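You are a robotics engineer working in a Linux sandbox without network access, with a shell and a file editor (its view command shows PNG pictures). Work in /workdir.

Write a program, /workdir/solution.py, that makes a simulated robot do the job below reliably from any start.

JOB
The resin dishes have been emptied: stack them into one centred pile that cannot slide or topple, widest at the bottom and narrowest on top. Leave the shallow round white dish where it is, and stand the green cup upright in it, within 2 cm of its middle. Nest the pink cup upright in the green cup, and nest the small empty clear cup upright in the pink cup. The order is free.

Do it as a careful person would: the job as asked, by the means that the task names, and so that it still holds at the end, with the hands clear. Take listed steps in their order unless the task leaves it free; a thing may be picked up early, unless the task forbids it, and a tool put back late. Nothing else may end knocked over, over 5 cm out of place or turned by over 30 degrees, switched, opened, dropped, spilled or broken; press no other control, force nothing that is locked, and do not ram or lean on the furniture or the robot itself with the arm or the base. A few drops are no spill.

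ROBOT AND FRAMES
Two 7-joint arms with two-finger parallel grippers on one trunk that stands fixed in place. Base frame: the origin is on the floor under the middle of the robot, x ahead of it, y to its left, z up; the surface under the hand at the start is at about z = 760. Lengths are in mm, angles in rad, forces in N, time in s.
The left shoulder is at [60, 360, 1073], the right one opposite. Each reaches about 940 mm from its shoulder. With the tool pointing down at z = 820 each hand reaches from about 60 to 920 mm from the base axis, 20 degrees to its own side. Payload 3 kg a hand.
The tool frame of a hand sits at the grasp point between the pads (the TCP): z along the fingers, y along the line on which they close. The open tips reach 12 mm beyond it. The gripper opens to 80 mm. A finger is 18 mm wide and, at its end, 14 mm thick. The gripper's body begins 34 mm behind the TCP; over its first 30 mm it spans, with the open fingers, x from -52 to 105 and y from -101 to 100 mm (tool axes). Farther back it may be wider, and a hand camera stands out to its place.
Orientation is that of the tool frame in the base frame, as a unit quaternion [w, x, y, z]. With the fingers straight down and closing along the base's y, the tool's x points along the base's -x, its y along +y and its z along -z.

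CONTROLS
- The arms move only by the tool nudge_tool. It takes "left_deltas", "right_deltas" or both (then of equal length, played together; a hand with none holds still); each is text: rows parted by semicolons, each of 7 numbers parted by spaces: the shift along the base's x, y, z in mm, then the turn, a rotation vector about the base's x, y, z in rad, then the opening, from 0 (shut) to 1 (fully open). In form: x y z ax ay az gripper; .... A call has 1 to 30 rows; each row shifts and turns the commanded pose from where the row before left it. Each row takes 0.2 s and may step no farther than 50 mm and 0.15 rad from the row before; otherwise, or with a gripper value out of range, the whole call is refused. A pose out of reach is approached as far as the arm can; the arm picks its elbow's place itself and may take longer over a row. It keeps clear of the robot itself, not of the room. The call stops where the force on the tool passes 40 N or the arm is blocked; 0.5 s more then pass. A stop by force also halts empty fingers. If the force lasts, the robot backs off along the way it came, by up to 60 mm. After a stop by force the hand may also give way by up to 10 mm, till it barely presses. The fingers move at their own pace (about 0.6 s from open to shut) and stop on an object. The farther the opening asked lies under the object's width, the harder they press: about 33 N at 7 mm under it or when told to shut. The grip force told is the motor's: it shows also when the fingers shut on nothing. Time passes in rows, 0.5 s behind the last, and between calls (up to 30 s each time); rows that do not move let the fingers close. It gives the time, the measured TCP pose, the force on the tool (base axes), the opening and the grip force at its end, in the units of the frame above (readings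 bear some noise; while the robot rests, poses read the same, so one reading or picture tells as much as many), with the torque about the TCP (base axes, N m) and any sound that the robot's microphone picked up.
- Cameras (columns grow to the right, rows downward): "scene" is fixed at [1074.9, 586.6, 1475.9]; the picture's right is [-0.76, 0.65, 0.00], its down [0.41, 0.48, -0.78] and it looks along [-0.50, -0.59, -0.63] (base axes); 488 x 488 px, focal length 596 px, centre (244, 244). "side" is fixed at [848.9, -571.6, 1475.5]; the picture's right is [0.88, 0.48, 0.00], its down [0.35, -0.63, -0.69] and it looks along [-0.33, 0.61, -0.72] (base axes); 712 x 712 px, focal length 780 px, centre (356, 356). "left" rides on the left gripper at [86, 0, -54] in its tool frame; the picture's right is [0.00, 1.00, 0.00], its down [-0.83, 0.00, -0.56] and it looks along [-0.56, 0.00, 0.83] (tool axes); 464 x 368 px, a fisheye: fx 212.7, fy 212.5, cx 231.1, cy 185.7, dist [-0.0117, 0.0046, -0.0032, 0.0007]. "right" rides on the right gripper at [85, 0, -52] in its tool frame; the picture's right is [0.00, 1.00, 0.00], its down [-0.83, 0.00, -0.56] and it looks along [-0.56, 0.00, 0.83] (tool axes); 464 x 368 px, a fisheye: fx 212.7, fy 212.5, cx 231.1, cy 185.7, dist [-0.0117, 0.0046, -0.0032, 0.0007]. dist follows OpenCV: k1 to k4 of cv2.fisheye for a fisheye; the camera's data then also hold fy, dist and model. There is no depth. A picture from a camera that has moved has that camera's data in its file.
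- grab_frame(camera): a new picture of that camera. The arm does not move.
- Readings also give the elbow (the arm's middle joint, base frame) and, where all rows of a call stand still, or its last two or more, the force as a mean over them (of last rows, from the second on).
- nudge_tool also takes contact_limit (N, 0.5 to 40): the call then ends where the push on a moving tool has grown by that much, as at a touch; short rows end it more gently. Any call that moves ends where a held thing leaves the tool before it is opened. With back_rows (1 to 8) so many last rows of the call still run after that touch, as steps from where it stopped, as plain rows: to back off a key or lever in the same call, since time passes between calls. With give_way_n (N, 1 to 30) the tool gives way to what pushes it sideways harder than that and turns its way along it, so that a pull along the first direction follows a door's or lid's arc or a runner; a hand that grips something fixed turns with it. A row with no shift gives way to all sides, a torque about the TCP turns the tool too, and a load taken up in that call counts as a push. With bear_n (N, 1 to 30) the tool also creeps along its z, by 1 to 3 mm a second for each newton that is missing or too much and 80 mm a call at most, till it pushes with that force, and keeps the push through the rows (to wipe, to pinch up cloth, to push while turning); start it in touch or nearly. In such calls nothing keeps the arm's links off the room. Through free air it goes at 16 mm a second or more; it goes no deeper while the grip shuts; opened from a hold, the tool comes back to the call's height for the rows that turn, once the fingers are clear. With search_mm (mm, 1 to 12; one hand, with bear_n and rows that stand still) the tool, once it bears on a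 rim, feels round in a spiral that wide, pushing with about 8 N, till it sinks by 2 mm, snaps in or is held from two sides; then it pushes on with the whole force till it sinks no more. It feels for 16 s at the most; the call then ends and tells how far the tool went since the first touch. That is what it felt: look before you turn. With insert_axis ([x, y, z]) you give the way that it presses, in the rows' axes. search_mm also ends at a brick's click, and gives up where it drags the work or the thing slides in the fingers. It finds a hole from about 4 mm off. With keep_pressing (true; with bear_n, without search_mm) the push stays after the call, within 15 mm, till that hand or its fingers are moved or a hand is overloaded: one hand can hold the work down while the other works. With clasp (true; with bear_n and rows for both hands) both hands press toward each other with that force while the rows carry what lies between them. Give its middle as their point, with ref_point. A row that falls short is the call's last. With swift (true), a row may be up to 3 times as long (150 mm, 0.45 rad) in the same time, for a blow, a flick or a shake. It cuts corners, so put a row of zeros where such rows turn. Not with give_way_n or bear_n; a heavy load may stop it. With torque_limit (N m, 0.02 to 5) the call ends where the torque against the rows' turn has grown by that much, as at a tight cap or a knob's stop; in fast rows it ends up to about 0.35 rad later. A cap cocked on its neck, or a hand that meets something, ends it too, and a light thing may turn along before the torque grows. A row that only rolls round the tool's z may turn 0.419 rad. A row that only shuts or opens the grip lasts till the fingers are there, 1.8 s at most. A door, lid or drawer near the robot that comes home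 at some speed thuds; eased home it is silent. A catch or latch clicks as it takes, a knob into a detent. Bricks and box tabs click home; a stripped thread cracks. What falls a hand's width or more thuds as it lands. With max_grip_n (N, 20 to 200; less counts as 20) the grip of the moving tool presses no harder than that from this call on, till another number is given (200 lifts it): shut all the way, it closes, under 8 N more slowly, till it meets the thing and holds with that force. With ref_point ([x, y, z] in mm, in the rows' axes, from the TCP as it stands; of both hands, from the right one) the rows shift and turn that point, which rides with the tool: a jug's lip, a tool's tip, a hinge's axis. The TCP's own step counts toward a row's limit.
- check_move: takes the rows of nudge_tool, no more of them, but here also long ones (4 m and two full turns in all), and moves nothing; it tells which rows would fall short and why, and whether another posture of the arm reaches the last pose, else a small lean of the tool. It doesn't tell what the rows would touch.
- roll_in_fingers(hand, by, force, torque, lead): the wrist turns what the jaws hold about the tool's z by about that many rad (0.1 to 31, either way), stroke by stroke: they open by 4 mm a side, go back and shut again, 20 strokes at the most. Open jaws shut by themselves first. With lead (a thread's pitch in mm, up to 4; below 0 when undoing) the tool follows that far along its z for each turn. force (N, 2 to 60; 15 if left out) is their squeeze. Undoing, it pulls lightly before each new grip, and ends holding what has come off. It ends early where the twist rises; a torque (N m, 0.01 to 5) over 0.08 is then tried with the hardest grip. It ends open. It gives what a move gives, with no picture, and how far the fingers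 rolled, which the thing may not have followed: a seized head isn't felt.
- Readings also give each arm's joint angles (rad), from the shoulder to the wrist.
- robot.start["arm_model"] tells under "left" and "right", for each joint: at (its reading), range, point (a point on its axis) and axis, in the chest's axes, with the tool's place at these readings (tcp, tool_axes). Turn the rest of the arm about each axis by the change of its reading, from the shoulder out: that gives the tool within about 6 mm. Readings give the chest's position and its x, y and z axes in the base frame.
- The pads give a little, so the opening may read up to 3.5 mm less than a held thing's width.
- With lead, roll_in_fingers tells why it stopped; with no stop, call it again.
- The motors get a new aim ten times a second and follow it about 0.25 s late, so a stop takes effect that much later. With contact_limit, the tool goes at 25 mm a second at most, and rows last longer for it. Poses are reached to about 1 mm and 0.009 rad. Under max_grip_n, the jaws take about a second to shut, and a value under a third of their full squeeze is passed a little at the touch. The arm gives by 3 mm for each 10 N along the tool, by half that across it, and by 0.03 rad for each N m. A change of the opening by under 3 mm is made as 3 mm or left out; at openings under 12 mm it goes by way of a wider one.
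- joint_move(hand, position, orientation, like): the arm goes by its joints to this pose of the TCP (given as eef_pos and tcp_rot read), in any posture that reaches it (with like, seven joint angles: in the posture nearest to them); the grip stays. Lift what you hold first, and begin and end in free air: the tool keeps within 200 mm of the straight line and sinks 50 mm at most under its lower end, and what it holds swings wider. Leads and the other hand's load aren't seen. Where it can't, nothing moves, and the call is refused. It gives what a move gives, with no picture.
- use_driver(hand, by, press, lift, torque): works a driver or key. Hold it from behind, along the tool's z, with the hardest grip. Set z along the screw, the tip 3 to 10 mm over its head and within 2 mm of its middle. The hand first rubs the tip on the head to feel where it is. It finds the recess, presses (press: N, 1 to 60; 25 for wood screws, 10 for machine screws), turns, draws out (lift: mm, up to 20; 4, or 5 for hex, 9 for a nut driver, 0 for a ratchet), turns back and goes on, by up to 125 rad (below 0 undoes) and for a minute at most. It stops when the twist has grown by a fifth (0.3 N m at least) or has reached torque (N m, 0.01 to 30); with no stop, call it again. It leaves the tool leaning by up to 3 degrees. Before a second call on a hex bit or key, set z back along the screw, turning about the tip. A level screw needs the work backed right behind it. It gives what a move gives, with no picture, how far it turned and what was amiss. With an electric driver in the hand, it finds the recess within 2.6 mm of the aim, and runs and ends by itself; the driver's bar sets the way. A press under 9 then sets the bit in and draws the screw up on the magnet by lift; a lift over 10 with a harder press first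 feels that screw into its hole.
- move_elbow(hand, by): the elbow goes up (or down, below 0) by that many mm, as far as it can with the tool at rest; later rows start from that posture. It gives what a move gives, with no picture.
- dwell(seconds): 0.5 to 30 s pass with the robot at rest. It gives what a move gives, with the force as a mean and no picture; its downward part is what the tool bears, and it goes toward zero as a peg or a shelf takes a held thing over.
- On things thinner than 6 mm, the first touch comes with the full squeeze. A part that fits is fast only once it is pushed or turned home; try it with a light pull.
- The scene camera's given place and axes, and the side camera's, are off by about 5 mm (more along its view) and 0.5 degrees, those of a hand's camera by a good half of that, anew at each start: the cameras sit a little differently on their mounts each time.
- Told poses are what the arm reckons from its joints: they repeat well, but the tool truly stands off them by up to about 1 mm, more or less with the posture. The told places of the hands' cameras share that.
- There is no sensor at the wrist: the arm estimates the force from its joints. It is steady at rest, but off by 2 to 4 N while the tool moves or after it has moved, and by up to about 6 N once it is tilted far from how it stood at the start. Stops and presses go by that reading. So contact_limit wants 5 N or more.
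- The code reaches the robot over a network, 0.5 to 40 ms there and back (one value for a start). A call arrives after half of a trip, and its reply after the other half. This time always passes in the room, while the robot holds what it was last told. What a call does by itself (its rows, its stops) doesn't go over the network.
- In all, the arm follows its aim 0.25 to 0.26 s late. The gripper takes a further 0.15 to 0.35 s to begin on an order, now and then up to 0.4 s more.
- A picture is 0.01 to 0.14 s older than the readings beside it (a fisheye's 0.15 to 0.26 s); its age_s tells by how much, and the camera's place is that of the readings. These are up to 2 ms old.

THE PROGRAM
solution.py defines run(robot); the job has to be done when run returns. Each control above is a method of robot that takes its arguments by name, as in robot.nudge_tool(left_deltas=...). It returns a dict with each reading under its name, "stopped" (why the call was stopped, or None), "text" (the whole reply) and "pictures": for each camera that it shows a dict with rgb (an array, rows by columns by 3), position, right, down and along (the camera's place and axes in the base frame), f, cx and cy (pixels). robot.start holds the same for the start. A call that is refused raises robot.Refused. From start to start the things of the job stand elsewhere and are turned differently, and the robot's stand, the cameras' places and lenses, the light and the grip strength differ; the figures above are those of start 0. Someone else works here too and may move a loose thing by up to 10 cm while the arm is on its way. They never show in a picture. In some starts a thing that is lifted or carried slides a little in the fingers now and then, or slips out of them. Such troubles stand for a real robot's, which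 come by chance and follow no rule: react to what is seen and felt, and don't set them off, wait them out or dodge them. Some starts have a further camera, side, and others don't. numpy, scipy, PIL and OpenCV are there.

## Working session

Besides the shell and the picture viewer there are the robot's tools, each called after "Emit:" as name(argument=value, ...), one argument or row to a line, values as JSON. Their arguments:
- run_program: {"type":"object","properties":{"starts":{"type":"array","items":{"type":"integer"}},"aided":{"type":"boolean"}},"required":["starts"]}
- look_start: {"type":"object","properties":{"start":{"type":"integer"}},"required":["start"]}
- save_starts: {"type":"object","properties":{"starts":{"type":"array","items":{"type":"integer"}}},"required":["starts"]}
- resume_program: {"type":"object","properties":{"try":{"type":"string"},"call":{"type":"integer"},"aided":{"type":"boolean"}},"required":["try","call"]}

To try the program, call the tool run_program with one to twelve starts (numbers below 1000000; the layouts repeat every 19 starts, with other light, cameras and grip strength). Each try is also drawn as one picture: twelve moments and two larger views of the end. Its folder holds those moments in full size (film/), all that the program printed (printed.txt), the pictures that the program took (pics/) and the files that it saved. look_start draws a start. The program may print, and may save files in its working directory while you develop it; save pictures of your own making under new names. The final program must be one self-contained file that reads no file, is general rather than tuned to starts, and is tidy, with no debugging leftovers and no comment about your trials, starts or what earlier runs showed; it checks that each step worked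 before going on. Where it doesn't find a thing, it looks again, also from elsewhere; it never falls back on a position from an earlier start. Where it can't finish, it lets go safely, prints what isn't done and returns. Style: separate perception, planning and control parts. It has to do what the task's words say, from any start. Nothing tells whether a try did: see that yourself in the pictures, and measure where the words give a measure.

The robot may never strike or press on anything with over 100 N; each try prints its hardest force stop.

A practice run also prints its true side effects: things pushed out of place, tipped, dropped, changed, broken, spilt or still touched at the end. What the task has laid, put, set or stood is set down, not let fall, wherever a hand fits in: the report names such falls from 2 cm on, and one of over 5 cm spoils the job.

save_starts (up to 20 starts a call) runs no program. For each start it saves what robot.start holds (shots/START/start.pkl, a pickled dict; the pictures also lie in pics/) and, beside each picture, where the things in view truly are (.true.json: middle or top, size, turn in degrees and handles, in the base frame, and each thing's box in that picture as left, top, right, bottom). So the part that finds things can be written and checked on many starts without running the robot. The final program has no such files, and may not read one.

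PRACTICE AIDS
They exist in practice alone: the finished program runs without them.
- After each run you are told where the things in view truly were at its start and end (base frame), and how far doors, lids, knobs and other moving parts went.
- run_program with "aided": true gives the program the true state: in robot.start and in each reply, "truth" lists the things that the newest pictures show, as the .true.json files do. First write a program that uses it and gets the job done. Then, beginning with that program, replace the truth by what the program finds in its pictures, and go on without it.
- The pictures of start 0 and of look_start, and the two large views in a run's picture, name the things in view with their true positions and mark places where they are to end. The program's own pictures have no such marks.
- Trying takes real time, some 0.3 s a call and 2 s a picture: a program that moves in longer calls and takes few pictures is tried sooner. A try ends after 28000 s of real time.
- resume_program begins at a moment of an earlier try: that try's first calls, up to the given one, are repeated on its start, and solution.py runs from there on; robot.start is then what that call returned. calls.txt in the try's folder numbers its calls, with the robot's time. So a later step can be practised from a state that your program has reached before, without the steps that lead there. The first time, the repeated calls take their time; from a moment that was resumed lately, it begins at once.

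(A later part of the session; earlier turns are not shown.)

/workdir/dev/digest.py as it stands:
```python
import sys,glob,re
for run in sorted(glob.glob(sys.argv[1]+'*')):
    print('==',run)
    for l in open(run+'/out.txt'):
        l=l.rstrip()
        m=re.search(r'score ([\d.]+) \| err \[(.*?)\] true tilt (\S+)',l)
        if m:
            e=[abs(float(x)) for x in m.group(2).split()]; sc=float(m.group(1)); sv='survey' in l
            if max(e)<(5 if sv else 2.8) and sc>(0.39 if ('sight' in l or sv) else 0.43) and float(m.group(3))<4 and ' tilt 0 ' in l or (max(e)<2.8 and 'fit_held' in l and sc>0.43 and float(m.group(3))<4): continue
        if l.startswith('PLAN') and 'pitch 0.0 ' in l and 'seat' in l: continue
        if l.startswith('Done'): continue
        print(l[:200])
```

Emit:
run_program(
  starts=[2,3,5,7,9,10,13,15,16,17],
  aided=true,
)

```text
start 2: the program ran to its end; ended at 142 s after 111 calls; force stops 0; side effects: none; picture: runs/019_start2/film.png
truly, at the start (base frame, mm): green silicone cup middle [566.0, -157.0, 788.0], turned -43.0 degrees; coaster mould middle [606.0, -322.0, 768.0], turned -146.0 degrees; pink silicone cup middle [692.0, -23.0, 788.0], turned -23.0 degrees; spare cup middle [685.0, 224.0, 793.0], turned -101.0 degrees
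truly, at the end (base frame, mm): green silicone cup middle [608.0, -323.0, 792.0], turned 0.0 degrees; coaster mould middle [606.0, -322.0, 768.0], turned -146.0 degrees; pink silicone cup middle [608.0, -323.0, 817.0], turned -43.0 degrees; spare cup middle [608.0, -322.0, 829.0], turned -137.0 degrees; stir stick middle [634.0, 632.0, 761.0], turned -94.0 degrees; timer dial middle [565.0, 740.0, 808.0], turned to 0.0 degrees (shut 0.0, open 355.0); stir stick middle [666.0, 640.0, 761.0], turned -89.0 degrees; kitchen timer middle [565.0, 740.0, 777.0], turned -90.0 degrees; silver key clip middle [605.0, -711.0, 762.0], turned -90.0 degrees; stir stick middle [698.0, 632.0, 761.0], turned -92.0 degrees; brass key clip middle [595.0, -756.0, 762.0], turned -90.0 degrees; stir stick middle [730.0, 640.0, 761.0], turned -87.0 degrees; art brush middle [795.0, -590.0, 765.0], turned -88.0 degrees; kitchen scale tare button middle [809.0, 315.0, 779.0], slid to -0.0 (shut 0.0, open 2.0); sanding block middle [750.0, -735.0, 775.0], turned 0.0 degrees
truly, parts that move: kitchen scale tare button slides from 0 (shut) to 2 (open) mm: -0 at the start, -0 to -0 on the way, -0 at the end; letter mould left edge turns from 0 (shut) to 80 (open) degrees: 0 at the start, 0 to 0 on the way, 0 at the end; letter mould right edge turns from 0 (shut) to 80 (open) degrees: 0 at the start, 0 to 0 on the way, 0 at the end; charm mould right edge turns from 0 (shut) to 80 (open) degrees: -0 at the start, -0 to -0 on the way, -0 at the end; charm mould left edge turns from 0 (shut) to 80 (open) degrees: 0 at the start, 0 to 0 on the way, 0 at the end; timer dial turns from 0 (shut) to 355 (open) degrees: 0 at the start, 0 to 0 on the way, 0 at the end; brass key clip gate turns from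 0 (shut) to 30 (open) degrees: -0 at the start, -0 to -0 on the way, -0 at the end
Setback: the cup slipped out of the fingers.
Done: the green, pink and clear cups are nested in the white dish.

start 3: the program ran to its end; ended at 154 s after 109 calls; force stops 2, the hardest at 40 N; side effects: none; picture: runs/019_start3/film.png
truly, at the start (base frame, mm): green silicone cup middle [645.0, -314.0, 788.0], turned 178.0 degrees; coaster mould middle [679.0, -74.0, 768.0], turned 4.0 degrees; pink silicone cup middle [563.0, 20.0, 788.0], turned 179.0 degrees; spare cup middle [716.0, 244.0, 793.0], turned -146.0 degrees; resin l letter middle [869.0, 26.0, 766.0], turned -90.0 degrees; letter mould left edge middle [893.0, 166.0, 765.0], turned to 0.0 degrees (shut 0.0, open 80.0); letter mould middle [895.0, 100.0, 765.0], turned -90.0 degrees
truly, at the end (base frame, mm): green silicone cup middle [680.0, -71.0, 792.0], turned 123.0 degrees; coaster mould middle [679.0, -72.0, 768.0], turned 3.0 degrees; pink silicone cup middle [680.0, -72.0, 816.0], turned 174.0 degrees; spare cup middle [680.0, -71.0, 828.0], turned -165.0 degrees; stir stick middle [634.0, 632.0, 761.0], turned -94.0 degrees; timer dial middle [565.0, 740.0, 808.0], turned to 0.0 degrees (shut 0.0, open 355.0); stir stick middle [666.0, 640.0, 761.0], turned -89.0 degrees; kitchen timer middle [565.0, 740.0, 777.0], turned -90.0 degrees; silver key clip middle [605.0, -711.0, 762.0], turned -90.0 degrees; stir stick middle [698.0, 632.0, 761.0], turned -92.0 degrees; brass key clip middle [595.0, -756.0, 762.0], turned -90.0 degrees; stir stick middle [730.0, 640.0, 761.0], turned -87.0 degrees; art brush middle [795.0, -590.0, 765.0], turned -88.0 degrees; sanding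 block middle [750.0, -735.0, 775.0], turned 0.0 degrees
truly, parts that move: letter mould left edge turns from 0 (shut) to 80 (open) degrees: 0 at the start, 0 to 0 on the way, 0 at the end; letter mould right edge turns from 0 (shut) to 80 (open) degrees: 0 at the start, 0 to 0 on the way, 0 at the end; kitchen scale tare button slides from 0 (shut) to 2 (open) mm: -0 at the start, -0 to -0 on the way, -0 at the end; charm mould right edge turns from 0 (shut) to 80 (open) degrees: -0 at the start, -0 to -0 on the way, -0 at the end; charm mould left edge turns from 0 (shut) to 80 (open) degrees: 0 at the start, 0 to 0 on the way, 0 at the end; timer dial turns from 0 (shut) to 355 (open) degrees: 0 at the start, 0 to 0 on the way, 0 at the end
Setback: the cup slipped out of the fingers.
Done: the green, pink and clear cups are nested in the white dish.

start 5: the program ran to its end; ended at 151 s after 113 calls; force stops 0; side effects: none; picture: runs/019_start5/film.png
truly, at the start (base frame, mm): green silicone cup middle [695.0, -316.0, 788.0], turned -112.0 degrees; coaster mould middle [541.0, 5.0, 768.0], turned 26.0 degrees; pink silicone cup middle [505.0, 160.0, 788.0], turned 4.0 degrees; spare cup middle [646.0, 235.0, 793.0], turned -124.0 degrees; silver key clip middle [555.0, -711.0, 762.0], turned -90.0 degrees; brass key clip middle [545.0, -756.0, 762.0], turned -90.0 degrees; key ring middle [514.0, -874.0, 766.0], turned 35.0 degrees; oval flag charm middle [682.0, -841.0, 912.0], turned -90.0 degrees; key ring middle [542.0, -874.0, 766.0], turned -65.0 degrees; fittings tray middle [545.0, -890.0, 768.0], turned -90.0 degrees; key ring middle [541.0, -903.0, 766.0], turned -40.0 degrees; key ring middle [571.0, -885.0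, 766.0], turned -50.0 degrees; key ring middle [541.0, -933.0, 766.0], turned -15.0 degrees; key ring middle [568.0, -924.0, 766.0], turned -10.0 degrees; sanding block middle [700.0, -735.0, 775.0], turned 0.0 degrees
truly, at the end (base frame, mm): green silicone cup middle [542.0, 4.0, 792.0], turned -77.0 degrees; coaster mould middle [541.0, 5.0, 768.0], turned 26.0 degrees; pink silicone cup middle [542.0, 4.0, 816.0], turned 26.0 degrees; spare cup middle [543.0, 4.0, 828.0], turned -154.0 degrees; stir stick middle [584.0, 632.0, 761.0], turned -94.0 degrees; stir stick middle [616.0, 640.0, 761.0], turned -89.0 degrees; timer dial middle [515.0, 740.0, 808.0], turned to 0.0 degrees (shut 0.0, open 355.0); stir stick middle [648.0, 632.0, 761.0], turned -92.0 degrees; silver key clip middle [555.0, -711.0, 762.0], turned -90.0 degrees; kitchen timer middle [515.0, 740.0, 777.0], turned -90.0 degrees; stir stick middle [680.0, 640.0, 761.0], turned -87.0 degrees; brass key clip middle [545.0, -756.0, 762.0], turned -90.0 degrees; art brush middle [745.0, -590.0, 765.0], turned -88.0 degrees; kitchen scale tare button middle [759.0, 315.0, 779.0], slid to -0.0 (shut 0.0, open 2.0); sanding block middle [700.0, -735.0, 775.0], turned 0.0 degrees; oval flag charm middle [682.0, -841.0, 912.0], turned -90.0 degrees
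truly, parts that move: letter mould left edge turns from 0 (shut) to 80 (open) degrees: 0 at the start, 0 to 0 on the way, 0 at the end; letter mould right edge turns from 0 (shut) to 80 (open) degrees: 0 at the start, 0 to 0 on the way, 0 at the end; kitchen scale tare button slides from 0 (shut) to 2 (open) mm: -0 at the start, -0 to -0 on the way, -0 at the end; charm mould right edge turns from 0 (shut) to 80 (open) degrees: -0 at the start, -0 to -0 on the way, -0 at the end; charm mould left edge turns from 0 (shut) to 80 (open) degrees: 0 at the start, 0 to 0 on the way, 0 at the end; timer dial turns from 0 (shut) to 355 (open) degrees: 0 at the start, 0 to 0 on the way, 0 at the end
Setback: the cup slipped out of the fingers.
Done: the green, pink and clear cups are nested in the white dish.

start 7: the program ran to its end; ended at 209 s after 159 calls; force stops 0; side effects: none; picture: runs/019_start7/film.png
truly, at the start (base frame, mm): green silicone cup middle [574.0, -517.0, 788.0], turned -81.0 degrees; coaster mould middle [583.0, -237.0, 768.0], turned -125.0 degrees; pink silicone cup middle [610.0, 30.0, 788.0], turned -165.0 degrees; spare cup middle [593.0, 150.0, 793.0], turned -82.0 degrees; art brush middle [745.0, -590.0, 765.0], turned -88.0 degrees; silver key clip middle [555.0, -711.0, 762.0], turned -90.0 degrees
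truly, at the end (base frame, mm): green silicone cup middle [584.0, -237.0, 792.0], turned -41.0 degrees; coaster mould middle [583.0, -237.0, 768.0], turned -125.0 degrees; pink silicone cup middle [584.0, -237.0, 817.0], turned 123.0 degrees; spare cup middle [584.0, -237.0, 829.0], turned -13.0 degrees; silver key clip middle [555.0, -711.0, 762.0], turned -90.0 degrees; brass key clip middle [545.0, -756.0, 762.0], turned -90.0 degrees; art brush middle [745.0, -590.0, 765.0], turned -88.0 degrees; kitchen scale tare button middle [759.0, 315.0, 779.0], slid to -0.0 (shut 0.0, open 2.0); sanding block middle [700.0, -735.0, 775.0], turned 0.0 degrees; oval flag charm middle [682.0, -841.0, 912.0], turned -90.0 degrees; rough glitter coaster middle [818.0, -555.0, 764.0], turned -90.0 degrees; key ring middle [514.0, -845.0, 766.0], turned 10.0 degrees; key ring middle [542.0, -845.0, 766.0], turned -91.0 degrees
truly, parts that move: kitchen scale tare button slides from 0 (shut) to 2 (open) mm: -0 at the start, -0 to -0 on the way, -0 at the end; letter mould left edge turns from 0 (shut) to 80 (open) degrees: 0 at the start, 0 to 0 on the way, 0 at the end; letter mould right edge turns from 0 (shut) to 80 (open) degrees: 0 at the start, 0 to 0 on the way, 0 at the end; charm mould left edge turns from 0 (shut) to 80 (open) degrees: 0 at the start, 0 to 0 on the way, 0 at the end; charm mould right edge turns from 0 (shut) to 80 (open) degrees: -0 at the start, -0 to -0 on the way, -0 at the end; silver key clip gate turns from 0 (shut) to 30 (open) degrees: -0 at the start, -0 to -0 on the way, -0 at the end; brass key clip gate turns from 0 (shut) to 30 (open) degrees: -0 at the start, -0 to -0 on the way, -0 at the end; timer dial turns from 0 (shut) to 355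 (open) degrees: 0 at the start, 0 to 0 on the way, 0 at the end
Setback: the cup slipped out of the fingers.
Done: the green, pink and clear cups are nested in the white dish.

start 9: the program ran to its end; ended at 217 s after 163 calls; force stops 0; side effects: none; picture: runs/019_start9/film.png
truly, at the start (base frame, mm): green silicone cup middle [604.0, -469.0, 788.0], turned -175.0 degrees; coaster mould middle [763.0, -343.0, 768.0], turned 40.0 degrees; pink silicone cup middle [673.0, 60.0, 788.0], turned -124.0 degrees; spare cup middle [760.0, 340.0, 793.0], turned 87.0 degrees; resin l letter middle [919.0, 77.0, 766.0], turned -90.0 degrees; letter mould right edge middle [944.0, 82.0, 765.0], turned to 0.0 degrees (shut 0.0, open 80.0); letter mould middle [945.0, 150.0, 765.0], turned -90.0 degrees; letter mould left edge middle [943.0, 216.0, 765.0], turned to 0.0 degrees (shut 0.0, open 80.0)
truly, at the end (base frame, mm): green silicone cup middle [764.0, -343.0, 792.0], turned -164.0 degrees; coaster mould middle [763.0, -343.0, 768.0], turned 40.0 degrees; pink silicone cup middle [764.0, -343.0, 816.0], turned -156.0 degrees; spare cup middle [764.0, -342.0, 829.0], turned 100.0 degrees; silver key clip middle [655.0, -661.0, 762.0], turned -90.0 degrees; brass key clip middle [645.0, -706.0, 762.0], turned -90.0 degrees; stir stick middle [684.0, 682.0, 761.0], turned -94.0 degrees; timer dial middle [615.0, 790.0, 808.0], turned to 0.0 degrees (shut 0.0, open 355.0); stir stick middle [716.0, 690.0, 761.0], turned -89.0 degrees; kitchen timer middle [615.0, 790.0, 777.0], turned -90.0 degrees; stir stick middle [748.0, 682.0, 761.0], turned -92.0 degrees; oval flag charm middle [782.0, -791.0, 912.0], turned -90.0 degrees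; key ring middle [614.0, -824.0, 766.0], turned 35.0 degrees; stir stick middle [780.0, 690.0, 761.0], turned -87.0 degrees
truly, parts that move: letter mould right edge turns from 0 (shut) to 80 (open) degrees: 0 at the start, 0 to 0 on the way, 0 at the end; letter mould left edge turns from 0 (shut) to 80 (open) degrees: 0 at the start, 0 to 0 on the way, 0 at the end; kitchen scale tare button slides from 0 (shut) to 2 (open) mm: -0 at the start, -0 to -0 on the way, -0 at the end; charm mould right edge turns from 0 (shut) to 80 (open) degrees: -0 at the start, -0 to -0 on the way, -0 at the end; charm mould left edge turns from 0 (shut) to 80 (open) degrees: 0 at the start, 0 to 0 on the way, 0 at the end; timer dial turns from 0 (shut) to 355 (open) degrees: 0 at the start, 0 to 0 on the way, 0 at the end; silver key clip gate turns from 0 (shut) to 30 (open) degrees: -0 at the start, -0 to -0 on the way, -0 at the end; brass key clip gate turns from 0 (shut) to 30 (open) degrees: -0 at the start, -0 to -0 on the way, -0 at the end
Setback: the cup slipped out of the fingers.
Done: the green, pink and clear cups are nested in the white dish.

start 10: the program ran to its end; ended at 178 s after 134 calls; force stops 0; side effects: none; picture: runs/019_start10/film.png
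truly, at the start (base frame, mm): green silicone cup middle [566.0, -311.0, 788.0], turned 26.0 degrees; coaster mould middle [590.0, -56.0, 768.0], turned 51.0 degrees; pink silicone cup middle [576.0, 85.0, 788.0], turned 152.0 degrees; spare cup middle [633.0, 291.0, 793.0], turned 178.0 degrees; kitchen scale tare button middle [759.0, 365.0, 779.0], slid to -0.0 (shut 0.0, open 2.0); charm mould right edge middle [845.0, -143.0, 762.0], turned to -0.0 degrees (shut 0.0, open 80.0); resin l letter middle [819.0, 76.0, 766.0], turned -90.0 degrees; block mould middle [880.0, -235.0, 773.0], turned -86.0 degrees; letter mould left edge middle [843.0, 216.0, 765.0], turned to 0.0 degrees (shut 0.0, open 80.0); letter mould middle [845.0, 150.0, 765.0], turned -90.0 degrees; charm mould middle [845.0, -80.0, 764.0], turned -90.0 degrees; white resin blank middle [873.0, -118.0, 765.0], turned -90.0 degrees
truly, at the end (base frame, mm): green silicone cup middle [590.0, -55.0, 792.0], turned 44.0 degrees; coaster mould middle [590.0, -56.0, 768.0], turned 51.0 degrees; pink silicone cup middle [590.0, -55.0, 816.0], turned -166.0 degrees; spare cup middle [590.0, -55.0, 829.0], turned 148.0 degrees; silver key clip middle [555.0, -661.0, 762.0], turned -90.0 degrees; brass key clip middle [545.0, -706.0, 762.0], turned -90.0 degrees; art brush middle [745.0, -540.0, 765.0], turned -88.0 degrees; kitchen scale tare button middle [759.0, 365.0, 779.0], slid to -0.0 (shut 0.0, open 2.0); oval flag charm middle [682.0, -791.0, 912.0], turned -90.0 degrees; sanding block middle [700.0, -685.0, 775.0], turned 0.0 degrees; key ring middle [514.0, -795.0, 766.0], turned 10.0 degrees; key ring middle [541.0, -795.0, 766.0], turned -91.0 degrees; key ring middle [569.0, -801.0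, 766.0], turned -90.0 degrees; rough glitter coaster middle [818.0, -505.0, 764.0], turned -90.0 degrees; key ring middle [514.0, -824.0, 766.0], turned 35.0 degrees; key ring middle [542.0, -824.0, 766.0], turned -65.0 degrees
truly, parts that move: kitchen scale tare button slides from 0 (shut) to 2 (open) mm: -0 at the start, -0 to -0 on the way, -0 at the end; charm mould right edge turns from 0 (shut) to 80 (open) degrees: -0 at the start, -0 to -0 on the way, -0 at the end; letter mould left edge turns from 0 (shut) to 80 (open) degrees: 0 at the start, 0 to 0 on the way, 0 at the end; letter mould right edge turns from 0 (shut) to 80 (open) degrees: 0 at the start, 0 to 0 on the way, 0 at the end; charm mould left edge turns from 0 (shut) to 80 (open) degrees: 0 at the start, 0 to 0 on the way, 0 at the end; timer dial turns from 0 (shut) to 355 (open) degrees: 0 at the start, 0 to 0 on the way, 0 at the end
Setback: the cup slipped out of the fingers.
Done: the green, pink and clear cups are nested in the white dish.

start 13: the program ran to its end; ended at 296 s after 147 calls; force stops 0; side effects: none; picture: runs/019_start13/film.png
truly, at the start (base frame, mm): green silicone cup middle [660.0, -288.0, 788.0], turned 58.0 degrees; coaster mould middle [766.0, -75.0, 768.0], turned 6.0 degrees; pink silicone cup middle [760.0, 158.0, 788.0], turned -83.0 degrees; spare cup middle [704.0, 314.0, 793.0], turned -58.0 degrees; kitchen scale tare button middle [809.0, 365.0, 779.0], slid to -0.0 (shut 0.0, open 2.0); charm mould right edge middle [895.0, -143.0, 762.0], turned to -0.0 degrees (shut 0.0, open 80.0)
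truly, at the end (base frame, mm): green silicone cup middle [768.0, -77.0, 792.0], turned 68.0 degrees; coaster mould middle [766.0, -76.0, 768.0], turned 6.0 degrees; pink silicone cup middle [768.0, -77.0, 816.0], turned 178.0 degrees; spare cup middle [768.0, -77.0, 829.0], turned -88.0 degrees; silver key clip middle [605.0, -661.0, 762.0], turned -90.0 degrees; brass key clip middle [595.0, -706.0, 762.0], turned -90.0 degrees; stir stick middle [634.0, 682.0, 761.0], turned -94.0 degrees; stir stick middle [666.0, 690.0, 761.0], turned -89.0 degrees; timer dial middle [565.0, 790.0, 808.0], turned to 0.0 degrees (shut 0.0, open 355.0); stir stick middle [698.0, 682.0, 761.0], turned -92.0 degrees; kitchen timer middle [565.0, 790.0, 777.0], turned -90.0 degrees; art brush middle [795.0, -540.0, 765.0], turned -88.0 degrees; oval flag charm middle [732.0, -791.0, 912.0], turned -90.0 degrees; stir stick middle [730.0, 690.0, 761.0], turned -87.0 degrees; sanding block middle [750.0, -685.0, 775.0], turned 0.0 degrees; kitchen scale tare button middle [809.0, 365.0, 779.0], slid to -0.0 (shut 0.0, open 2.0)
truly, parts that move: kitchen scale tare button slides from 0 (shut) to 2 (open) mm: -0 at the start, -0 to -0 on the way, -0 at the end; charm mould right edge turns from 0 (shut) to 80 (open) degrees: -0 at the start, -0 to -0 on the way, -0 at the end; letter mould left edge turns from 0 (shut) to 80 (open) degrees: 0 at the start, 0 to 0 on the way, 0 at the end; letter mould right edge turns from 0 (shut) to 80 (open) degrees: 0 at the start, 0 to 0 on the way, 0 at the end; charm mould left edge turns from 0 (shut) to 80 (open) degrees: 0 at the start, 0 to 0 on the way, 0 at the end; timer dial turns from 0 (shut) to 355 (open) degrees: 0 at the start,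 0 to 0 on the way, 0 at the end; silver key clip gate turns from 0 (shut) to 30 (open) degrees: -0 at the start, -0 to -0 on the way, -0 at the end; uv lamp start key slides from 0 (shut) to 2 (open) mm: -0 at the start, -0 to -0 on the way, -0 at the end
Setback: the cup slipped out of the fingers.
Done: the green, pink and clear cups are nested in the white dish.

start 15: the program ran to its end; ended at 153 s after 113 calls; force stops 0; side effects: none; picture: runs/019_start15/film.png
truly, at the start (base frame, mm): green silicone cup middle [749.0, -114.0, 788.0], turned -147.0 degrees; coaster mould middle [611.0, -160.0, 768.0], turned -21.0 degrees; pink silicone cup middle [778.0, 105.0, 788.0], turned -4.0 degrees; spare cup middle [662.0, 308.0, 793.0], turned -147.0 degrees; kitchen scale tare button middle [859.0, 315.0, 779.0], slid to -0.0 (shut 0.0, open 2.0)
truly, at the end (base frame, mm): green silicone cup middle [611.0, -160.0, 792.0], turned -149.0 degrees; coaster mould middle [611.0, -160.0, 768.0], turned -21.0 degrees; pink silicone cup middle [611.0, -160.0, 816.0], turned -22.0 degrees; spare cup middle [610.0, -159.0, 829.0], turned -177.0 degrees; silver key clip middle [655.0, -711.0, 762.0], turned -90.0 degrees; brass key clip middle [645.0, -756.0, 762.0], turned -90.0 degrees
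truly, parts that move: kitchen scale tare button slides from 0 (shut) to 2 (open) mm: -0 at the start, -0 to -0 on the way, -0 at the end; letter mould left edge turns from 0 (shut) to 80 (open) degrees: 0 at the start, 0 to 0 on the way, 0 at the end; letter mould right edge turns from 0 (shut) to 80 (open) degrees: 0 at the start, 0 to 0 on the way, 0 at the end; charm mould right edge turns from 0 (shut) to 80 (open) degrees: -0 at the start, -0 to -0 on the way, -0 at the end; charm mould left edge turns from 0 (shut) to 80 (open) degrees: 0 at the start, 0 to 0 on the way, 0 at the end; timer dial turns from 0 (shut) to 355 (open) degrees: 0 at the start, 0 to 0 on the way, 0 at the end
Setback: the cup slipped out of the fingers.
Done: the green, pink and clear cups are nested in the white dish.

start 16: the program ran to its end; ended at 130 s after 102 calls; force stops 0; side effects: none; picture: runs/019_start16/film.png
truly, at the start (base frame, mm): green silicone cup middle [495.0, -351.0, 788.0], turned -16.0 degrees; coaster mould middle [533.0, -139.0, 768.0], turned -165.0 degrees; pink silicone cup middle [534.0, 146.0, 788.0], turned 108.0 degrees; spare cup middle [701.0, 79.0, 793.0], turned -116.0 degrees; resin l letter middle [819.0, 76.0, 766.0], turned -90.0 degrees; letter mould right edge middle [844.0, 82.0, 765.0], turned to 0.0 degrees (shut 0.0, open 80.0); letter mould middle [845.0, 150.0, 765.0], turned -90.0 degrees; letter mould left edge middle [843.0, 216.0, 765.0], turned to 0.0 degrees (shut 0.0, open 80.0); charm mould left edge middle [845.0, -18.0, 762.0], turned to 0.0 degrees (shut 0.0, open 80.0); kitchen scale tare button middle [759.0, 365.0, 779.0], slid to -0.0 (shut 0.0, open 2.0); round flag charm middle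 [872.0, -38.0, 765.0], turned -90.0 degrees; charm mould middle [845.0, -80.0, 764.0], turned -90.0 degrees; white resin blank middle [873.0, -118.0, 765.0], turned -90.0 degrees; charm mould right edge middle [845.0, -143.0, 762.0], turned to -0.0 degrees (shut 0.0, open 80.0); lid middle [1020.0, 320.0, 903.0], turned -90.0 degrees; kitchen scale middle [845.0, 420.0, 769.0], turned -90.0 degrees
truly, at the end (base frame, mm): green silicone cup middle [534.0, -140.0, 792.0], turned 2.0 degrees; coaster mould middle [533.0, -139.0, 768.0], turned -165.0 degrees; pink silicone cup middle [534.0, -139.0, 816.0], turned 83.0 degrees; spare cup middle [534.0, -138.0, 829.0], turned -149.0 degrees; silver key clip middle [555.0, -661.0, 762.0], turned -90.0 degrees; stir stick middle [584.0, 682.0, 761.0], turned -94.0 degrees; brass key clip middle [545.0, -706.0, 762.0], turned -90.0 degrees; stir stick middle [616.0, 690.0, 761.0], turned -89.0 degrees; stir stick middle [648.0, 682.0, 761.0], turned -92.0 degrees; art brush middle [745.0, -540.0, 765.0], turned -88.0 degrees; timer dial middle [515.0, 790.0, 808.0], turned to 0.0 degrees (shut 0.0, open 355.0); oval flag charm middle [682.0, -791.0, 912.0], turned -90.0 degrees; kitchen scale tare button middle [759.0, 365.0, 779.0], slid to -0.0 (shut 0.0, open 2.0); sanding block middle [700.0, -685.0, 775.0], turned 0.0 degrees; stir stick middle [680.0, 690.0, 761.0], turned -87.0 degrees; kitchen timer middle [515.0, 790.0, 777.0], turned -90.0 degrees
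truly, parts that move: letter mould right edge turns from 0 (shut) to 80 (open) degrees: 0 at the start, 0 to 0 on the way, 0 at the end; letter mould left edge turns from 0 (shut) to 80 (open) degrees: 0 at the start, 0 to 0 on the way, 0 at the end; charm mould left edge turns from 0 (shut) to 80 (open) degrees: 0 at the start, 0 to 0 on the way, 0 at the end; kitchen scale tare button slides from 0 (shut) to 2 (open) mm: -0 at the start, -0 to -0 on the way, -0 at the end; charm mould right edge turns from 0 (shut) to 80 (open) degrees: -0 at the start, -0 to -0 on the way, -0 at the end; timer dial turns from 0 (shut) to 355 (open) degrees: 0 at the start, 0 to 0 on the way, 0 at the end; silver key clip gate turns from 0 (shut) to 30 (open) degrees: -0 at the start, -0 to -0 on the way, -0 at the end; brass key clip gate turns from 0 (shut) to 30 (open) degrees: -0 at the start, -0 to -0 on the way, -0 at the end
Setback: the cup slipped out of the fingers.
Done: the green, pink and clear cups are nested in the white dish.

start 17: the program ran to its end; ended at 154 s after 111 calls; force stops 0; side effects: none; picture: runs/019_start17/film.png
truly, at the start (base frame, mm): green silicone cup middle [719.0, -325.0, 788.0], turned 167.0 degrees; coaster mould middle [808.0, -7.0, 768.0], turned 2.0 degrees; pink silicone cup middle [626.0, 129.0, 788.0], turned 21.0 degrees; spare cup middle [722.0, 435.0, 793.0], turned 89.0 degrees
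truly, at the end (base frame, mm): green silicone cup middle [806.0, -6.0, 792.0], turned -173.0 degrees; coaster mould middle [808.0, -7.0, 768.0], turned 2.0 degrees; pink silicone cup middle [806.0, -7.0, 816.0], turned 10.0 degrees; spare cup middle [806.0, -6.0, 828.0], turned 96.0 degrees; silver key clip middle [655.0, -611.0, 762.0], turned -90.0 degrees; brass key clip middle [645.0, -656.0, 762.0], turned -90.0 degrees; oval flag charm middle [782.0, -741.0, 912.0], turned -90.0 degrees; stir stick middle [684.0, 732.0, 761.0], turned -94.0 degrees; key ring middle [642.0, -774.0, 766.0], turned -65.0 degrees; sanding block middle [800.0, -635.0, 775.0], turned 0.0 degrees; fittings tray middle [645.0, -790.0, 768.0], turned -90.0 degrees; key ring middle [671.0, -784.0, 766.0], turned -50.0 degrees; key ring middle [641.0, -803.0, 766.0], turned -40.0 degrees; art brush middle [845.0, -490.0, 765.0], turned -88.0 degrees
truly, parts that move: kitchen scale tare button slides from 0 (shut) to 2 (open) mm: -0 at the start, -0 to -0 on the way, -0 at the end; letter mould left edge turns from 0 (shut) to 80 (open) degrees: 0 at the start, 0 to 0 on the way, 0 at the end; letter mould right edge turns from 0 (shut) to 80 (open) degrees: 0 at the start, 0 to 0 on the way, 0 at the end; charm mould left edge turns from 0 (shut) to 80 (open) degrees: 0 at the start, 0 to 0 on the way, 0 at the end; charm mould right edge turns from 0 (shut) to 80 (open) degrees: -0 at the start, -0 to -0 on the way, -0 at the end; silver key clip gate turns from 0 (shut) to 30 (open) degrees: -0 at the start, -0 to -0 on the way, -0 at the end; brass key clip gate turns from 0 (shut) to 30 (open) degrees: -0 at the start, -0 to -0 on the way, -0 at the end
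Setback: the cup slipped out of the fingers.
Done: the green, pink and clear cups are nested in the white dish.
```

```bash
cd /workdir; python3 dev/digest.py runs/019_ | grep -v "update white dish" | cut -c1-190
```

```text
== runs/019_start10
INJECT drop pink cup 18 mm before the goal
Setback: the cup slipped out of the fingers.
  #57 t72.2 locate update pink cup [590.6 -56.3 832.9] tilt 39 score 0.62 | err [-0.4  0.7 -2.1] true tilt 39 (11.8s)
PLAN pink cup left pitch 0.35 yaws -1.40 -0.52 (array([680.,  80.]), 0.0) effort 12.5 (3.2s)
  #60 t90.2 refit confirm pink cup [591.2 -55.5 832.9] tilt 39 score 0.64 | err [ 0.2  1.5 -2.1] true tilt 39 (0.0s)
  #62 t91.7 refit confirm pink cup [591.2 -55.3 833.2] tilt 39 score 0.64 | err [ 0.2  1.7 -1.8] true tilt 39 (0.1s)
  #65 t95.7 fit_held pick pink cup [592.3 -54.8 834.2] tilt 39 score 0.57 | err [ 1.3  2.2 -0.8] true tilt 39 (0.1s)
  #71 t101.3 fit_held check_grip pink cup [592.4 -55.2 868.1] tilt 38 score 0.54 | err [1.4 0.8 0.1] true tilt 37 (0.1s)
END [([590.0, -56.0, 768.0], 0), ([590.0, -55.0, 792.0], 0), ([590.0, -55.0, 816.0], 0), ([590.0, -55.0, 829.0], 0)]
== runs/019_start13
INJECT drop pink cup 57 mm before the goal
PLAN pink cup left pitch 0.3 yaws 0.17 -0.52 seat effort 8.5 (0.0s)
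Setback: the cup slipped out of the fingers.
  #59 t74.4 locate update pink cup [762.5   6.7 794.7] tilt 14 score 0.61 | err [-1.5 -1.3  0.7] true tilt 15 (12.2s)
PLAN pink cup right pitch 0.17 yaws 1.40 0.35 seat effort 9.3 (0.0s)
  #63 t95.1 refit confirm pink cup [765.    6.7 794.8] tilt 14 score 0.60 | err [ 1.  -1.3  0.8] true tilt 15 (0.0s)
  #65 t97.0 refit confirm pink cup [764.3   6.3 794.8] tilt 15 score 0.59 | err [ 0.3 -1.7  0.8] true tilt 15 (0.1s)
  #69 t102.3 fit_held pick pink cup [764.1   6.9 793.8] tilt 15 score 0.48 | err [ 0.1 -1.1 -0.2] true tilt 14 (0.1s)
  #75 t109.2 fit_held check_grip pink cup [764.3   6.8 861.1] tilt 14 score 0.53 | err [ 0.3 -1.2  0.1] true tilt 14 (0.1s)
PLAN clear cup left pitch 0.42 yaws 0.00 -0.52 seat effort 8.0 (0.0s)
  #113 t158.6 locate update clear cup NONE | err [768.0, -77.0, 829.0] true tilt 0 (12.5s)
  #117 t175.9 locate survey clear cup NONE | err [768.0, -77.0, 829.0] true tilt 0 (20.0s)
  #123 t206.2 locate survey clear cup [ 911.7 -532.9  802.4] tilt 21 score 0.39 | err [ 143.7 -455.9  -26.6] true tilt 0 (18.9s)
  #127 t230.0 locate update clear cup NONE | err [768.0, -77.0, 829.0] true tilt 0 (6.9s)
  #131 t240.9 locate survey clear cup [ 835.9 -495.8  796.8] tilt 132 score 0.40 | err [  67.9 -418.8  -32.2] true tilt 0 (20.3s)
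  #136 t266.4 locate update clear cup NONE | err [768.0, -77.0, 829.0] true tilt 0 (7.8s)
END [([766.0, -76.0, 768.0], 0), ([768.0, -77.0, 792.0], 0), ([768.0, -77.0, 816.0], 0), ([768.0, -77.0, 829.0], 0)]
== runs/019_start15
INJECT drop green cup 17 mm before the goal
Setback: the cup slipped out of the fingers.
  #32 t39.5 locate update green cup [ 630.  -155.6  799. ] tilt 22 score 0.60 | err [ 1.  -0.6  0. ] true tilt 21 (13.1s)
  #35 t54.6 refit confirm green cup [ 629.9 -155.3  799.7] tilt 22 score 0.62 | err [ 0.9 -0.3  0.7] true tilt 21 (0.0s)
  #37 t56.6 refit confirm green cup [ 629.2 -155.3  800. ] tilt 21 score 0.61 | err [ 0.2 -0.3  1. ] true tilt 21 (0.1s)
  #41 t61.2 fit_held pick green cup [ 629.3 -155.   799.3] tilt 21 score 0.52 | err [0.3 0.  0.3] true tilt 21 (0.1s)
  #47 t67.8 fit_held check_grip green cup [ 630.1 -154.1  821.7] tilt 20 score 0.52 | err [ 0.1 -0.1 -0.3] true tilt 20 (0.1s)
  #112 t148.0 locate update clear cup [ 610.2 -160.2  826.5] tilt 0 score 0.43 | err [ 0.2 -1.2 -2.5] true tilt 1 (0.2s)
END [([611.0, -160.0, 768.0], 0), ([611.0, -160.0, 792.0], 0), ([611.0, -160.0, 816.0], 1), ([610.0, -159.0, 829.0], 1)]
== runs/019_start16
INJECT drop clear cup 15 mm before the goal
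  #49 t62.6 STOP follow<go<transfer<advance: stopped in row 3 (right hand): the held thing left the tool; the commanded pose is now the measured one
Setback: the cup slipped out of the fingers.
  #84 t104.7 refit confirm clear cup [698.1  78.5 792.5] tilt 0 score 0.56 | err [-2.9 -0.5 -0.5] true tilt 0 (0.0s)
Setback: the cup slipped out of the fingers.
END [([533.0, -139.0, 768.0], 0), ([534.0, -140.0, 792.0], 0), ([534.0, -139.0, 816.0], 1), ([534.0, -138.0, 829.0], 3)]
== runs/019_start17
INJECT drop clear cup 78 mm before the goal
PLAN green cup right pitch 0.3 yaws 0.00 0.35 seat effort 4.9 (0.0s)
  #26 t37.6 fit_standing sight_support white dish [808.1  -7.  768.5] tilt 0 score 0.37 | err [0.1 0.  0.5] true tilt 0 (0.1s)
PLAN pink cup right pitch 0.3 yaws 0.70 0.35 seat effort 7.6 (0.0s)
PLAN clear cup left pitch 0.42 yaws 0.17 -0.52 seat effort 8.1 (0.0s)
  #67 t86.3 refit confirm clear cup [718.7 433.  792.5] tilt 0 score 0.49 | err [-3.3 -2.  -0.5] true tilt 0 (0.0s)
Setback: the cup slipped out of the fingers.
  #84 t109.0 locate update clear cup [789.2  81.9 792.5] tilt 0 score 0.47 | err [-2.8 -1.1 -0.5] true tilt 0 (0.2s)
PLAN clear cup left pitch 0.42 yaws -1.05 -0.52 seat effort 8.7 (0.0s)
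  #89 t114.0 refit confirm clear cup [789.8  83.8 792.5] tilt 0 score 0.43 | err [-2.2  0.8 -0.5] true tilt 0 (0.1s)
  #99 t123.9 fit_held check_grip clear cup [791.8  80.6 817.8] tilt 0 score 0.40 | err [-0.2 -2.4 -3.2] true tilt 0 (0.1s)
  #110 t138.0 locate update clear cup [806.5  -6.8 826.5] tilt 0 score 0.38 | err [ 0.5 -0.8 -1.5] true tilt 1 (12.3s)
END [([808.0, -7.0, 768.0], 0), ([806.0, -6.0, 792.0], 0), ([806.0, -7.0, 816.0], 1), ([806.0, -6.0, 828.0], 1)]
== runs/019_start2
INJECT drop green cup 108 mm before the goal
Setback: the cup slipped out of the fingers.
PLAN clear cup right pitch 0.42 yaws 0.70 0.17 seat effort 9.2 (0.0s)
  #110 t139.2 locate update clear cup [ 608.7 -322.4  826.5] tilt 0 score 0.42 | err [ 0.7 -0.4 -2.5] true tilt 1 (0.3s)
END [([606.0, -322.0, 768.0], 0), ([608.0, -323.0, 792.0], 0), ([608.0, -323.0, 817.0], 0), ([608.0, -322.0, 829.0], 1)]
== runs/019_start3
INJECT drop green cup 71 mm before the goal
Setback: the cup slipped out of the fingers.
  #32 t42.9 locate update green cup [ 671.8 -142.7  797.5] tilt 27 score 0.63 | err [-0.2  1.3  0.5] true tilt 28 (11.9s)
  #35 t59.0 refit confirm green cup [ 672.7 -144.4  797.5] tilt 27 score 0.66 | err [ 0.7 -0.4  0.5] true tilt 28 (0.0s)
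  #37 t61.0 refit confirm green cup [ 672.2 -145.   797.5] tilt 27 score 0.63 | err [ 0.2 -1.   0.5] true tilt 28 (0.1s)
  #41 t65.8 fit_held pick green cup [ 672.2 -144.3  797.1] tilt 28 score 0.55 | err [ 0.2 -0.3  0.1] true tilt 28 (0.1s)
  #47 t72.9 fit_held check_grip green cup [ 672.2 -145.3  823.2] tilt 27 score 0.50 | err [ 0.2 -1.3  0.2] true tilt 28 (0.1s)
  #51 t80.2 STOP follow<lower<transfer<advance: stopped in row 4 (right hand): the force on the tool passed its limit at 40 N (the readings are from after the stop); the commanded pose is no
  #52 t81.4 STOP follow<lower<transfer<advance: stopped (right hand): the force on the tool passed its limit at 40 N (the readings are from after the stop); the commanded pose is now the mea
END [([679.0, -72.0, 768.0], 0), ([680.0, -71.0, 792.0], 0), ([680.0, -72.0, 816.0], 1), ([680.0, -71.0, 828.0], 0)]
== runs/019_start5
INJECT drop green cup 34 mm before the goal
Setback: the cup slipped out of the fingers.
END [([541.0, 5.0, 768.0], 0), ([542.0, 4.0, 792.0], 0), ([542.0, 4.0, 816.0], 1), ([543.0, 4.0, 828.0], 2)]
== runs/019_start7
INJECT drop clear cup 54 mm before the goal
  #24 t33.8 STOP follow<go<carry<aim: stopped in row 10 (right hand): the held thing left the tool; the commanded pose is now the measured one
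Setback: the cup slipped out of the fingers.
Setback: the cup slipped out of the fingers.
  #105 t128.1 locate update clear cup [ 590.8 -139.8  789.3] tilt 83 score 0.53 | err [ 0.8  0.2 -1.7] true tilt 83 (1.1s)
PLAN clear cup left pitch -1.05 yaws -1.57 0.35 (array([520., -80.]), 0.0) effort 15.2 (2.0s)
  #109 t138.1 refit confirm clear cup [ 591.2 -139.7  789.3] tilt 80 score 0.43 | err [ 1.2  0.3 -1.7] true tilt 83 (0.0s)
  #111 t139.9 refit confirm clear cup [ 590.9 -139.7  789.3] tilt 80 score 0.41 | err [ 0.9  0.3 -1.7] true tilt 83 (0.1s)
  #113 t143.4 fit_held pick clear cup [ 592.  -136.8  791. ] tilt 82 score 0.45 | err [ 2.   3.2 -0. ] true tilt 83 (0.1s)
  #119 t149.6 fit_held check_grip clear cup [ 591.6 -139.9  817.7] tilt 84 score 0.42 | err [ 1.6  0.1 -1.3] true tilt 83 (0.1s)
  #122 t158.3 fit_held check_grip clear cup [519.7 -78.7 821.2] tilt 2 score 0.44 | err [-0.3  3.3 -0.8] true tilt 2 (0.1s)
  #158 t206.5 locate update clear cup [ 584.7 -235.6  826.5] tilt 0 score 0.42 | err [ 0.7  1.4 -2.5] true tilt 1 (0.2s)
END [([583.0, -237.0, 768.0], 0), ([584.0, -237.0, 792.0], 0), ([584.0, -237.0, 817.0], 0), ([584.0, -237.0, 829.0], 1)]
== runs/019_start9
INJECT drop clear cup 45 mm before the goal
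PLAN clear cup left pitch 0.0 yaws 0.00 -0.35 (array([640., 160.]), 0.0) effort 8.6 (1.7s)
PLAN clear cup right pitch 0.17 yaws 0.70 0.00 seat effort 6.5 (0.0s)
Setback: the cup slipped out of the fingers.
  #109 t145.4 locate update clear cup [ 696.8 -256.   789.3] tilt 83 score 0.52 | err [-1.2  0.  -1.7] true tilt 83 (1.1s)
PLAN clear cup right pitch -1.05 yaws -1.05 1.05 (array([ 640., -240.]), 0.0) effort 15.0 (2.4s)
  #112 t152.5 refit confirm clear cup [ 697.1 -255.3  789.3] tilt 82 score 0.48 | err [-0.9  0.7 -1.7] true tilt 83 (0.0s)
  #114 t154.3 refit confirm clear cup [ 696.8 -254.4  791. ] tilt 82 score 0.49 | err [-1.2  1.6  0. ] true tilt 83 (0.1s)
  #118 t159.4 fit_held pick clear cup [ 696.4 -252.8  790.9] tilt 82 score 0.49 | err [-1.6  3.2 -0.1] true tilt 83 (0.1s)
  #124 t165.5 fit_held check_grip clear cup [ 697.2 -254.5  815.2] tilt 82 score 0.42 | err [-0.8  1.5 -1.8] true tilt 83 (0.1s)
  #145 t193.0 fit_held pick clear cup [ 635.  -237.7  794.3] tilt 0 score 0.53 | err [-3.   0.3  1.3] true tilt 0 (0.1s)
END [([763.0, -343.0, 768.0], 0), ([764.0, -343.0, 792.0], 0), ([764.0, -343.0, 816.0], 0), ([764.0, -342.0, 829.0], 1)]
```

```bash
cd /workdir; cat dev/show.py; python3 dev/show.py runs/019_start3 22 48 GPCD | cut -c1-260
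```

```text
import sys,pickle,numpy as np
N={'green silicone cup':'G','pink silicone cup':'P','spare cup':'C','coaster mould':'D'}
log=pickle.load(open(sys.argv[1]+'/log.pkl','rb')); a,b=int(sys.argv[2]),int(sys.argv[3]); which=sys.argv[4]; hand='left'
for i,(name,kw,r,tag) in enumerate(log):
    for k in kw:
        if k.endswith('_deltas'): hand=k[:-7]
    if not a<=i<=b: continue
    s='%3d %-6s %-28s'%(i,name[:6],tag[:28])
    if 'left_eef_pos' in r: s+=' t%.1f %s %s w%.1f g%.1f F%s'%(r['time'],hand[0],r[hand+'_eef_pos'],r[hand+'_grip_width'],r[hand+'_grip_force'],np.round(r[hand+'_ft_force']).astype(int))
    for t in r.get('truth',[]):
        if N.get(t['name'],'-') in which: s+=' %s%s/%s'%(N[t['name']],[int(x) for x in t['centre']],t['tilt'])
    if r.get('stopped'): s+=' STOP'
    for k in r:
        if 'sound' in k or 'heard' in k: s+=' %s=%s'%(k,r[k])
    print(s)
 22 dwell  take_hold<pick<transfer<adva t31.4 r [644.8, -313.3, 808.1] w59.6 g7.0 F[ 0 -1  3] G[645, -314, 788]/0 D[679, -74, 768]/0 P[563, 20, 788]/0 C[716, 244, 793]/0
 23 nudge_ follow<go<transfer<advance<w t32.5 r [644.1, -313.3, 834.3] w59.6 g6.5 F[1 1 0] G[644, -314, 814]/0 D[679, -74, 768]/0 P[563, 20, 788]/0 C[716, 244, 793]/0
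 24 grab_f look<transfer<advance<work<r G[645, -314, 814]/0 D[679, -74, 768]/0 P[563, 20, 788]/0 C[716, 244, 793]/0
 25 nudge_ follow<go<carry<aim<transfer t36.1 r [671.6, -129.0, 836.4] w79.8 g0.6 F[0 0 1] G[671, -133, 804]/1 D[679, -73, 768]/0 P[563, 20, 788]/0 C[716, 244, 793]/0
 26 dwell  follow<go<carry<aim<transfer t37.6 r [671.5, -128.9, 836.0] w79.5 g0.1 F[0 0 1] G[671, -132, 805]/0 D[679, -73, 768]/0 P[563, 20, 788]/0 C[716, 244, 793]/0
 27 nudge_ set_fingers<let_go<transfer< t38.5 r [671.5, -128.9, 836.0] w79.5 g0.0 F[0 0 1] G[671, -132, 805]/0 D[679, -73, 768]/0 P[563, 20, 788]/0 C[716, 244, 793]/0
 28 nudge_ follow<let_go<transfer<advan t39.8 r [671.5, -129.4, 876.1] w79.5 g0.1 F[0 0 0] G[672, -144, 797]/28 D[679, -73, 768]/0 P[563, 20, 788]/0 C[716, 244, 793]/0
 29 nudge_ follow<go<travel<inspect<fin t41.3 r [655.0, -86.5, 945.9] w79.5 g0.0 F[0 0 1] G[672, -144, 797]/28 D[679, -73, 768]/0 P[563, 20, 788]/0 C[716, 244, 793]/0
 30 grab_f look<inspect<find<advance<wo G[672, -144, 797]/28 D[679, -73, 768]/0 P[563, 20, 788]/0 C[716, 244, 793]/0
 31 nudge_ follow<go<travel<inspect<fin t42.9 r [734.2, -153.7, 946.0] w79.5 g0.1 F[0 0 1] G[672, -144, 797]/28 D[679, -73, 768]/0 P[563, 20, 788]/0 C[716, 244, 793]/0
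 32 grab_f look<inspect<find<advance<wo G[672, -144, 797]/28 D[679, -73, 768]/0 P[563, 20, 788]/0 C[716, 244, 793]/0
 33 check_ can_follow<choose_transfer<t G[672, -144, 797]/28 D[679, -73, 768]/0 P[563, 20, 788]/0 C[716, 244, 793]/0
 34 nudge_ follow<go<travel<pick<transf t59.0 r [672.8, -152.3, 956.4] w79.5 g0.0 F[ 0  1 -1] G[672, -144, 797]/28 D[679, -73, 768]/0 P[563, 20, 788]/0 C[716, 244, 793]/0
 35 grab_f look<pick<transfer<advance<w G[672, -144, 797]/28 D[679, -73, 768]/0 P[563, 20, 788]/0 C[716, 244, 793]/0
 36 nudge_ follow<go<pick<transfer<adva t61.0 r [672.9, -152.5, 869.1] w79.5 g0.1 F[0 0 0] G[672, -144, 797]/28 D[679, -73, 768]/0 P[563, 20, 788]/0 C[716, 244, 793]/0
 37 grab_f look<pick<transfer<advance<w G[672, -144, 797]/28 D[679, -73, 768]/0 P[563, 20, 788]/0 C[716, 244, 793]/0
 38 nudge_ follow<go<settle<lower<pick< t62.0 r [672.8, -154.7, 869.3] w79.5 g0.1 F[ 1 -1  0] G[672, -144, 797]/28 D[679, -73, 768]/0 P[563, 20, 788]/0 C[716, 244, 793]/0
 39 nudge_ follow<go<settle<lower<pick< t63.0 r [672.9, -153.7, 868.4] w79.5 g0.1 F[0 0 0] G[672, -144, 797]/28 D[679, -73, 768]/0 P[563, 20, 788]/0 C[716, 244, 793]/0
 40 nudge_ follow<lower<pick<transfer<a t65.8 r [672.6, -153.5, 815.3] w79.5 g0.1 F[-1  0  0] G[672, -144, 797]/28 D[679, -73, 768]/0 P[563, 20, 788]/0 C[716, 244, 793]/0
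 41 grab_f look<pick<transfer<advance<w G[672, -144, 797]/28 D[679, -73, 768]/0 P[563, 20, 788]/0 C[716, 244, 793]/0
 42 nudge_ set_fingers<take_hold<pick<t t68.7 r [672.7, -153.6, 816.2] w59.4 g7.3 F[-2  0  2] G[672, -144, 797]/28 D[679, -72, 768]/0 P[563, 20, 788]/0 C[716, 244, 793]/0
 43 dwell  take_hold<pick<transfer<adva t69.7 r [672.7, -153.6, 816.2] w59.4 g7.8 F[-1  0  2] G[672, -144, 797]/28 D[679, -72, 768]/0 P[563, 20, 788]/0 C[716, 244, 793]/0
 44 dwell  take_hold<pick<transfer<adva t70.7 r [672.8, -153.6, 816.2] w59.4 g7.2 F[-1  0  2] G[672, -144, 797]/28 D[679, -72, 768]/0 P[563, 20, 788]/0 C[716, 244, 793]/0
 45 dwell  take_hold<pick<transfer<adva t71.7 r [672.8, -153.7, 816.2] w59.4 g7.0 F[-1  0  2] G[672, -144, 797]/28 D[679, -72, 768]/0 P[563, 20, 788]/0 C[716, 244, 793]/0
 46 nudge_ follow<go<transfer<advance<w t72.9 r [672.3, -154.1, 842.3] w59.4 g7.1 F[-1  2 -1] G[672, -144, 823]/28 D[679, -72, 768]/0 P[563, 20, 788]/0 C[716, 244, 793]/0
 47 grab_f look<transfer<advance<work<r G[672, -144, 823]/28 D[679, -72, 768]/0 P[563, 20, 788]/0 C[716, 244, 793]/0
 48 nudge_ follow<go<carry<aim<transfer t77.0 r [680.1, -72.7, 836.4] w59.4 g6.9 F[ 0 -1  0] G[681, -73, 814]/0 D[679, -72, 768]/0 P[563, 20, 788]/0 C[716, 244, 793]/0
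```

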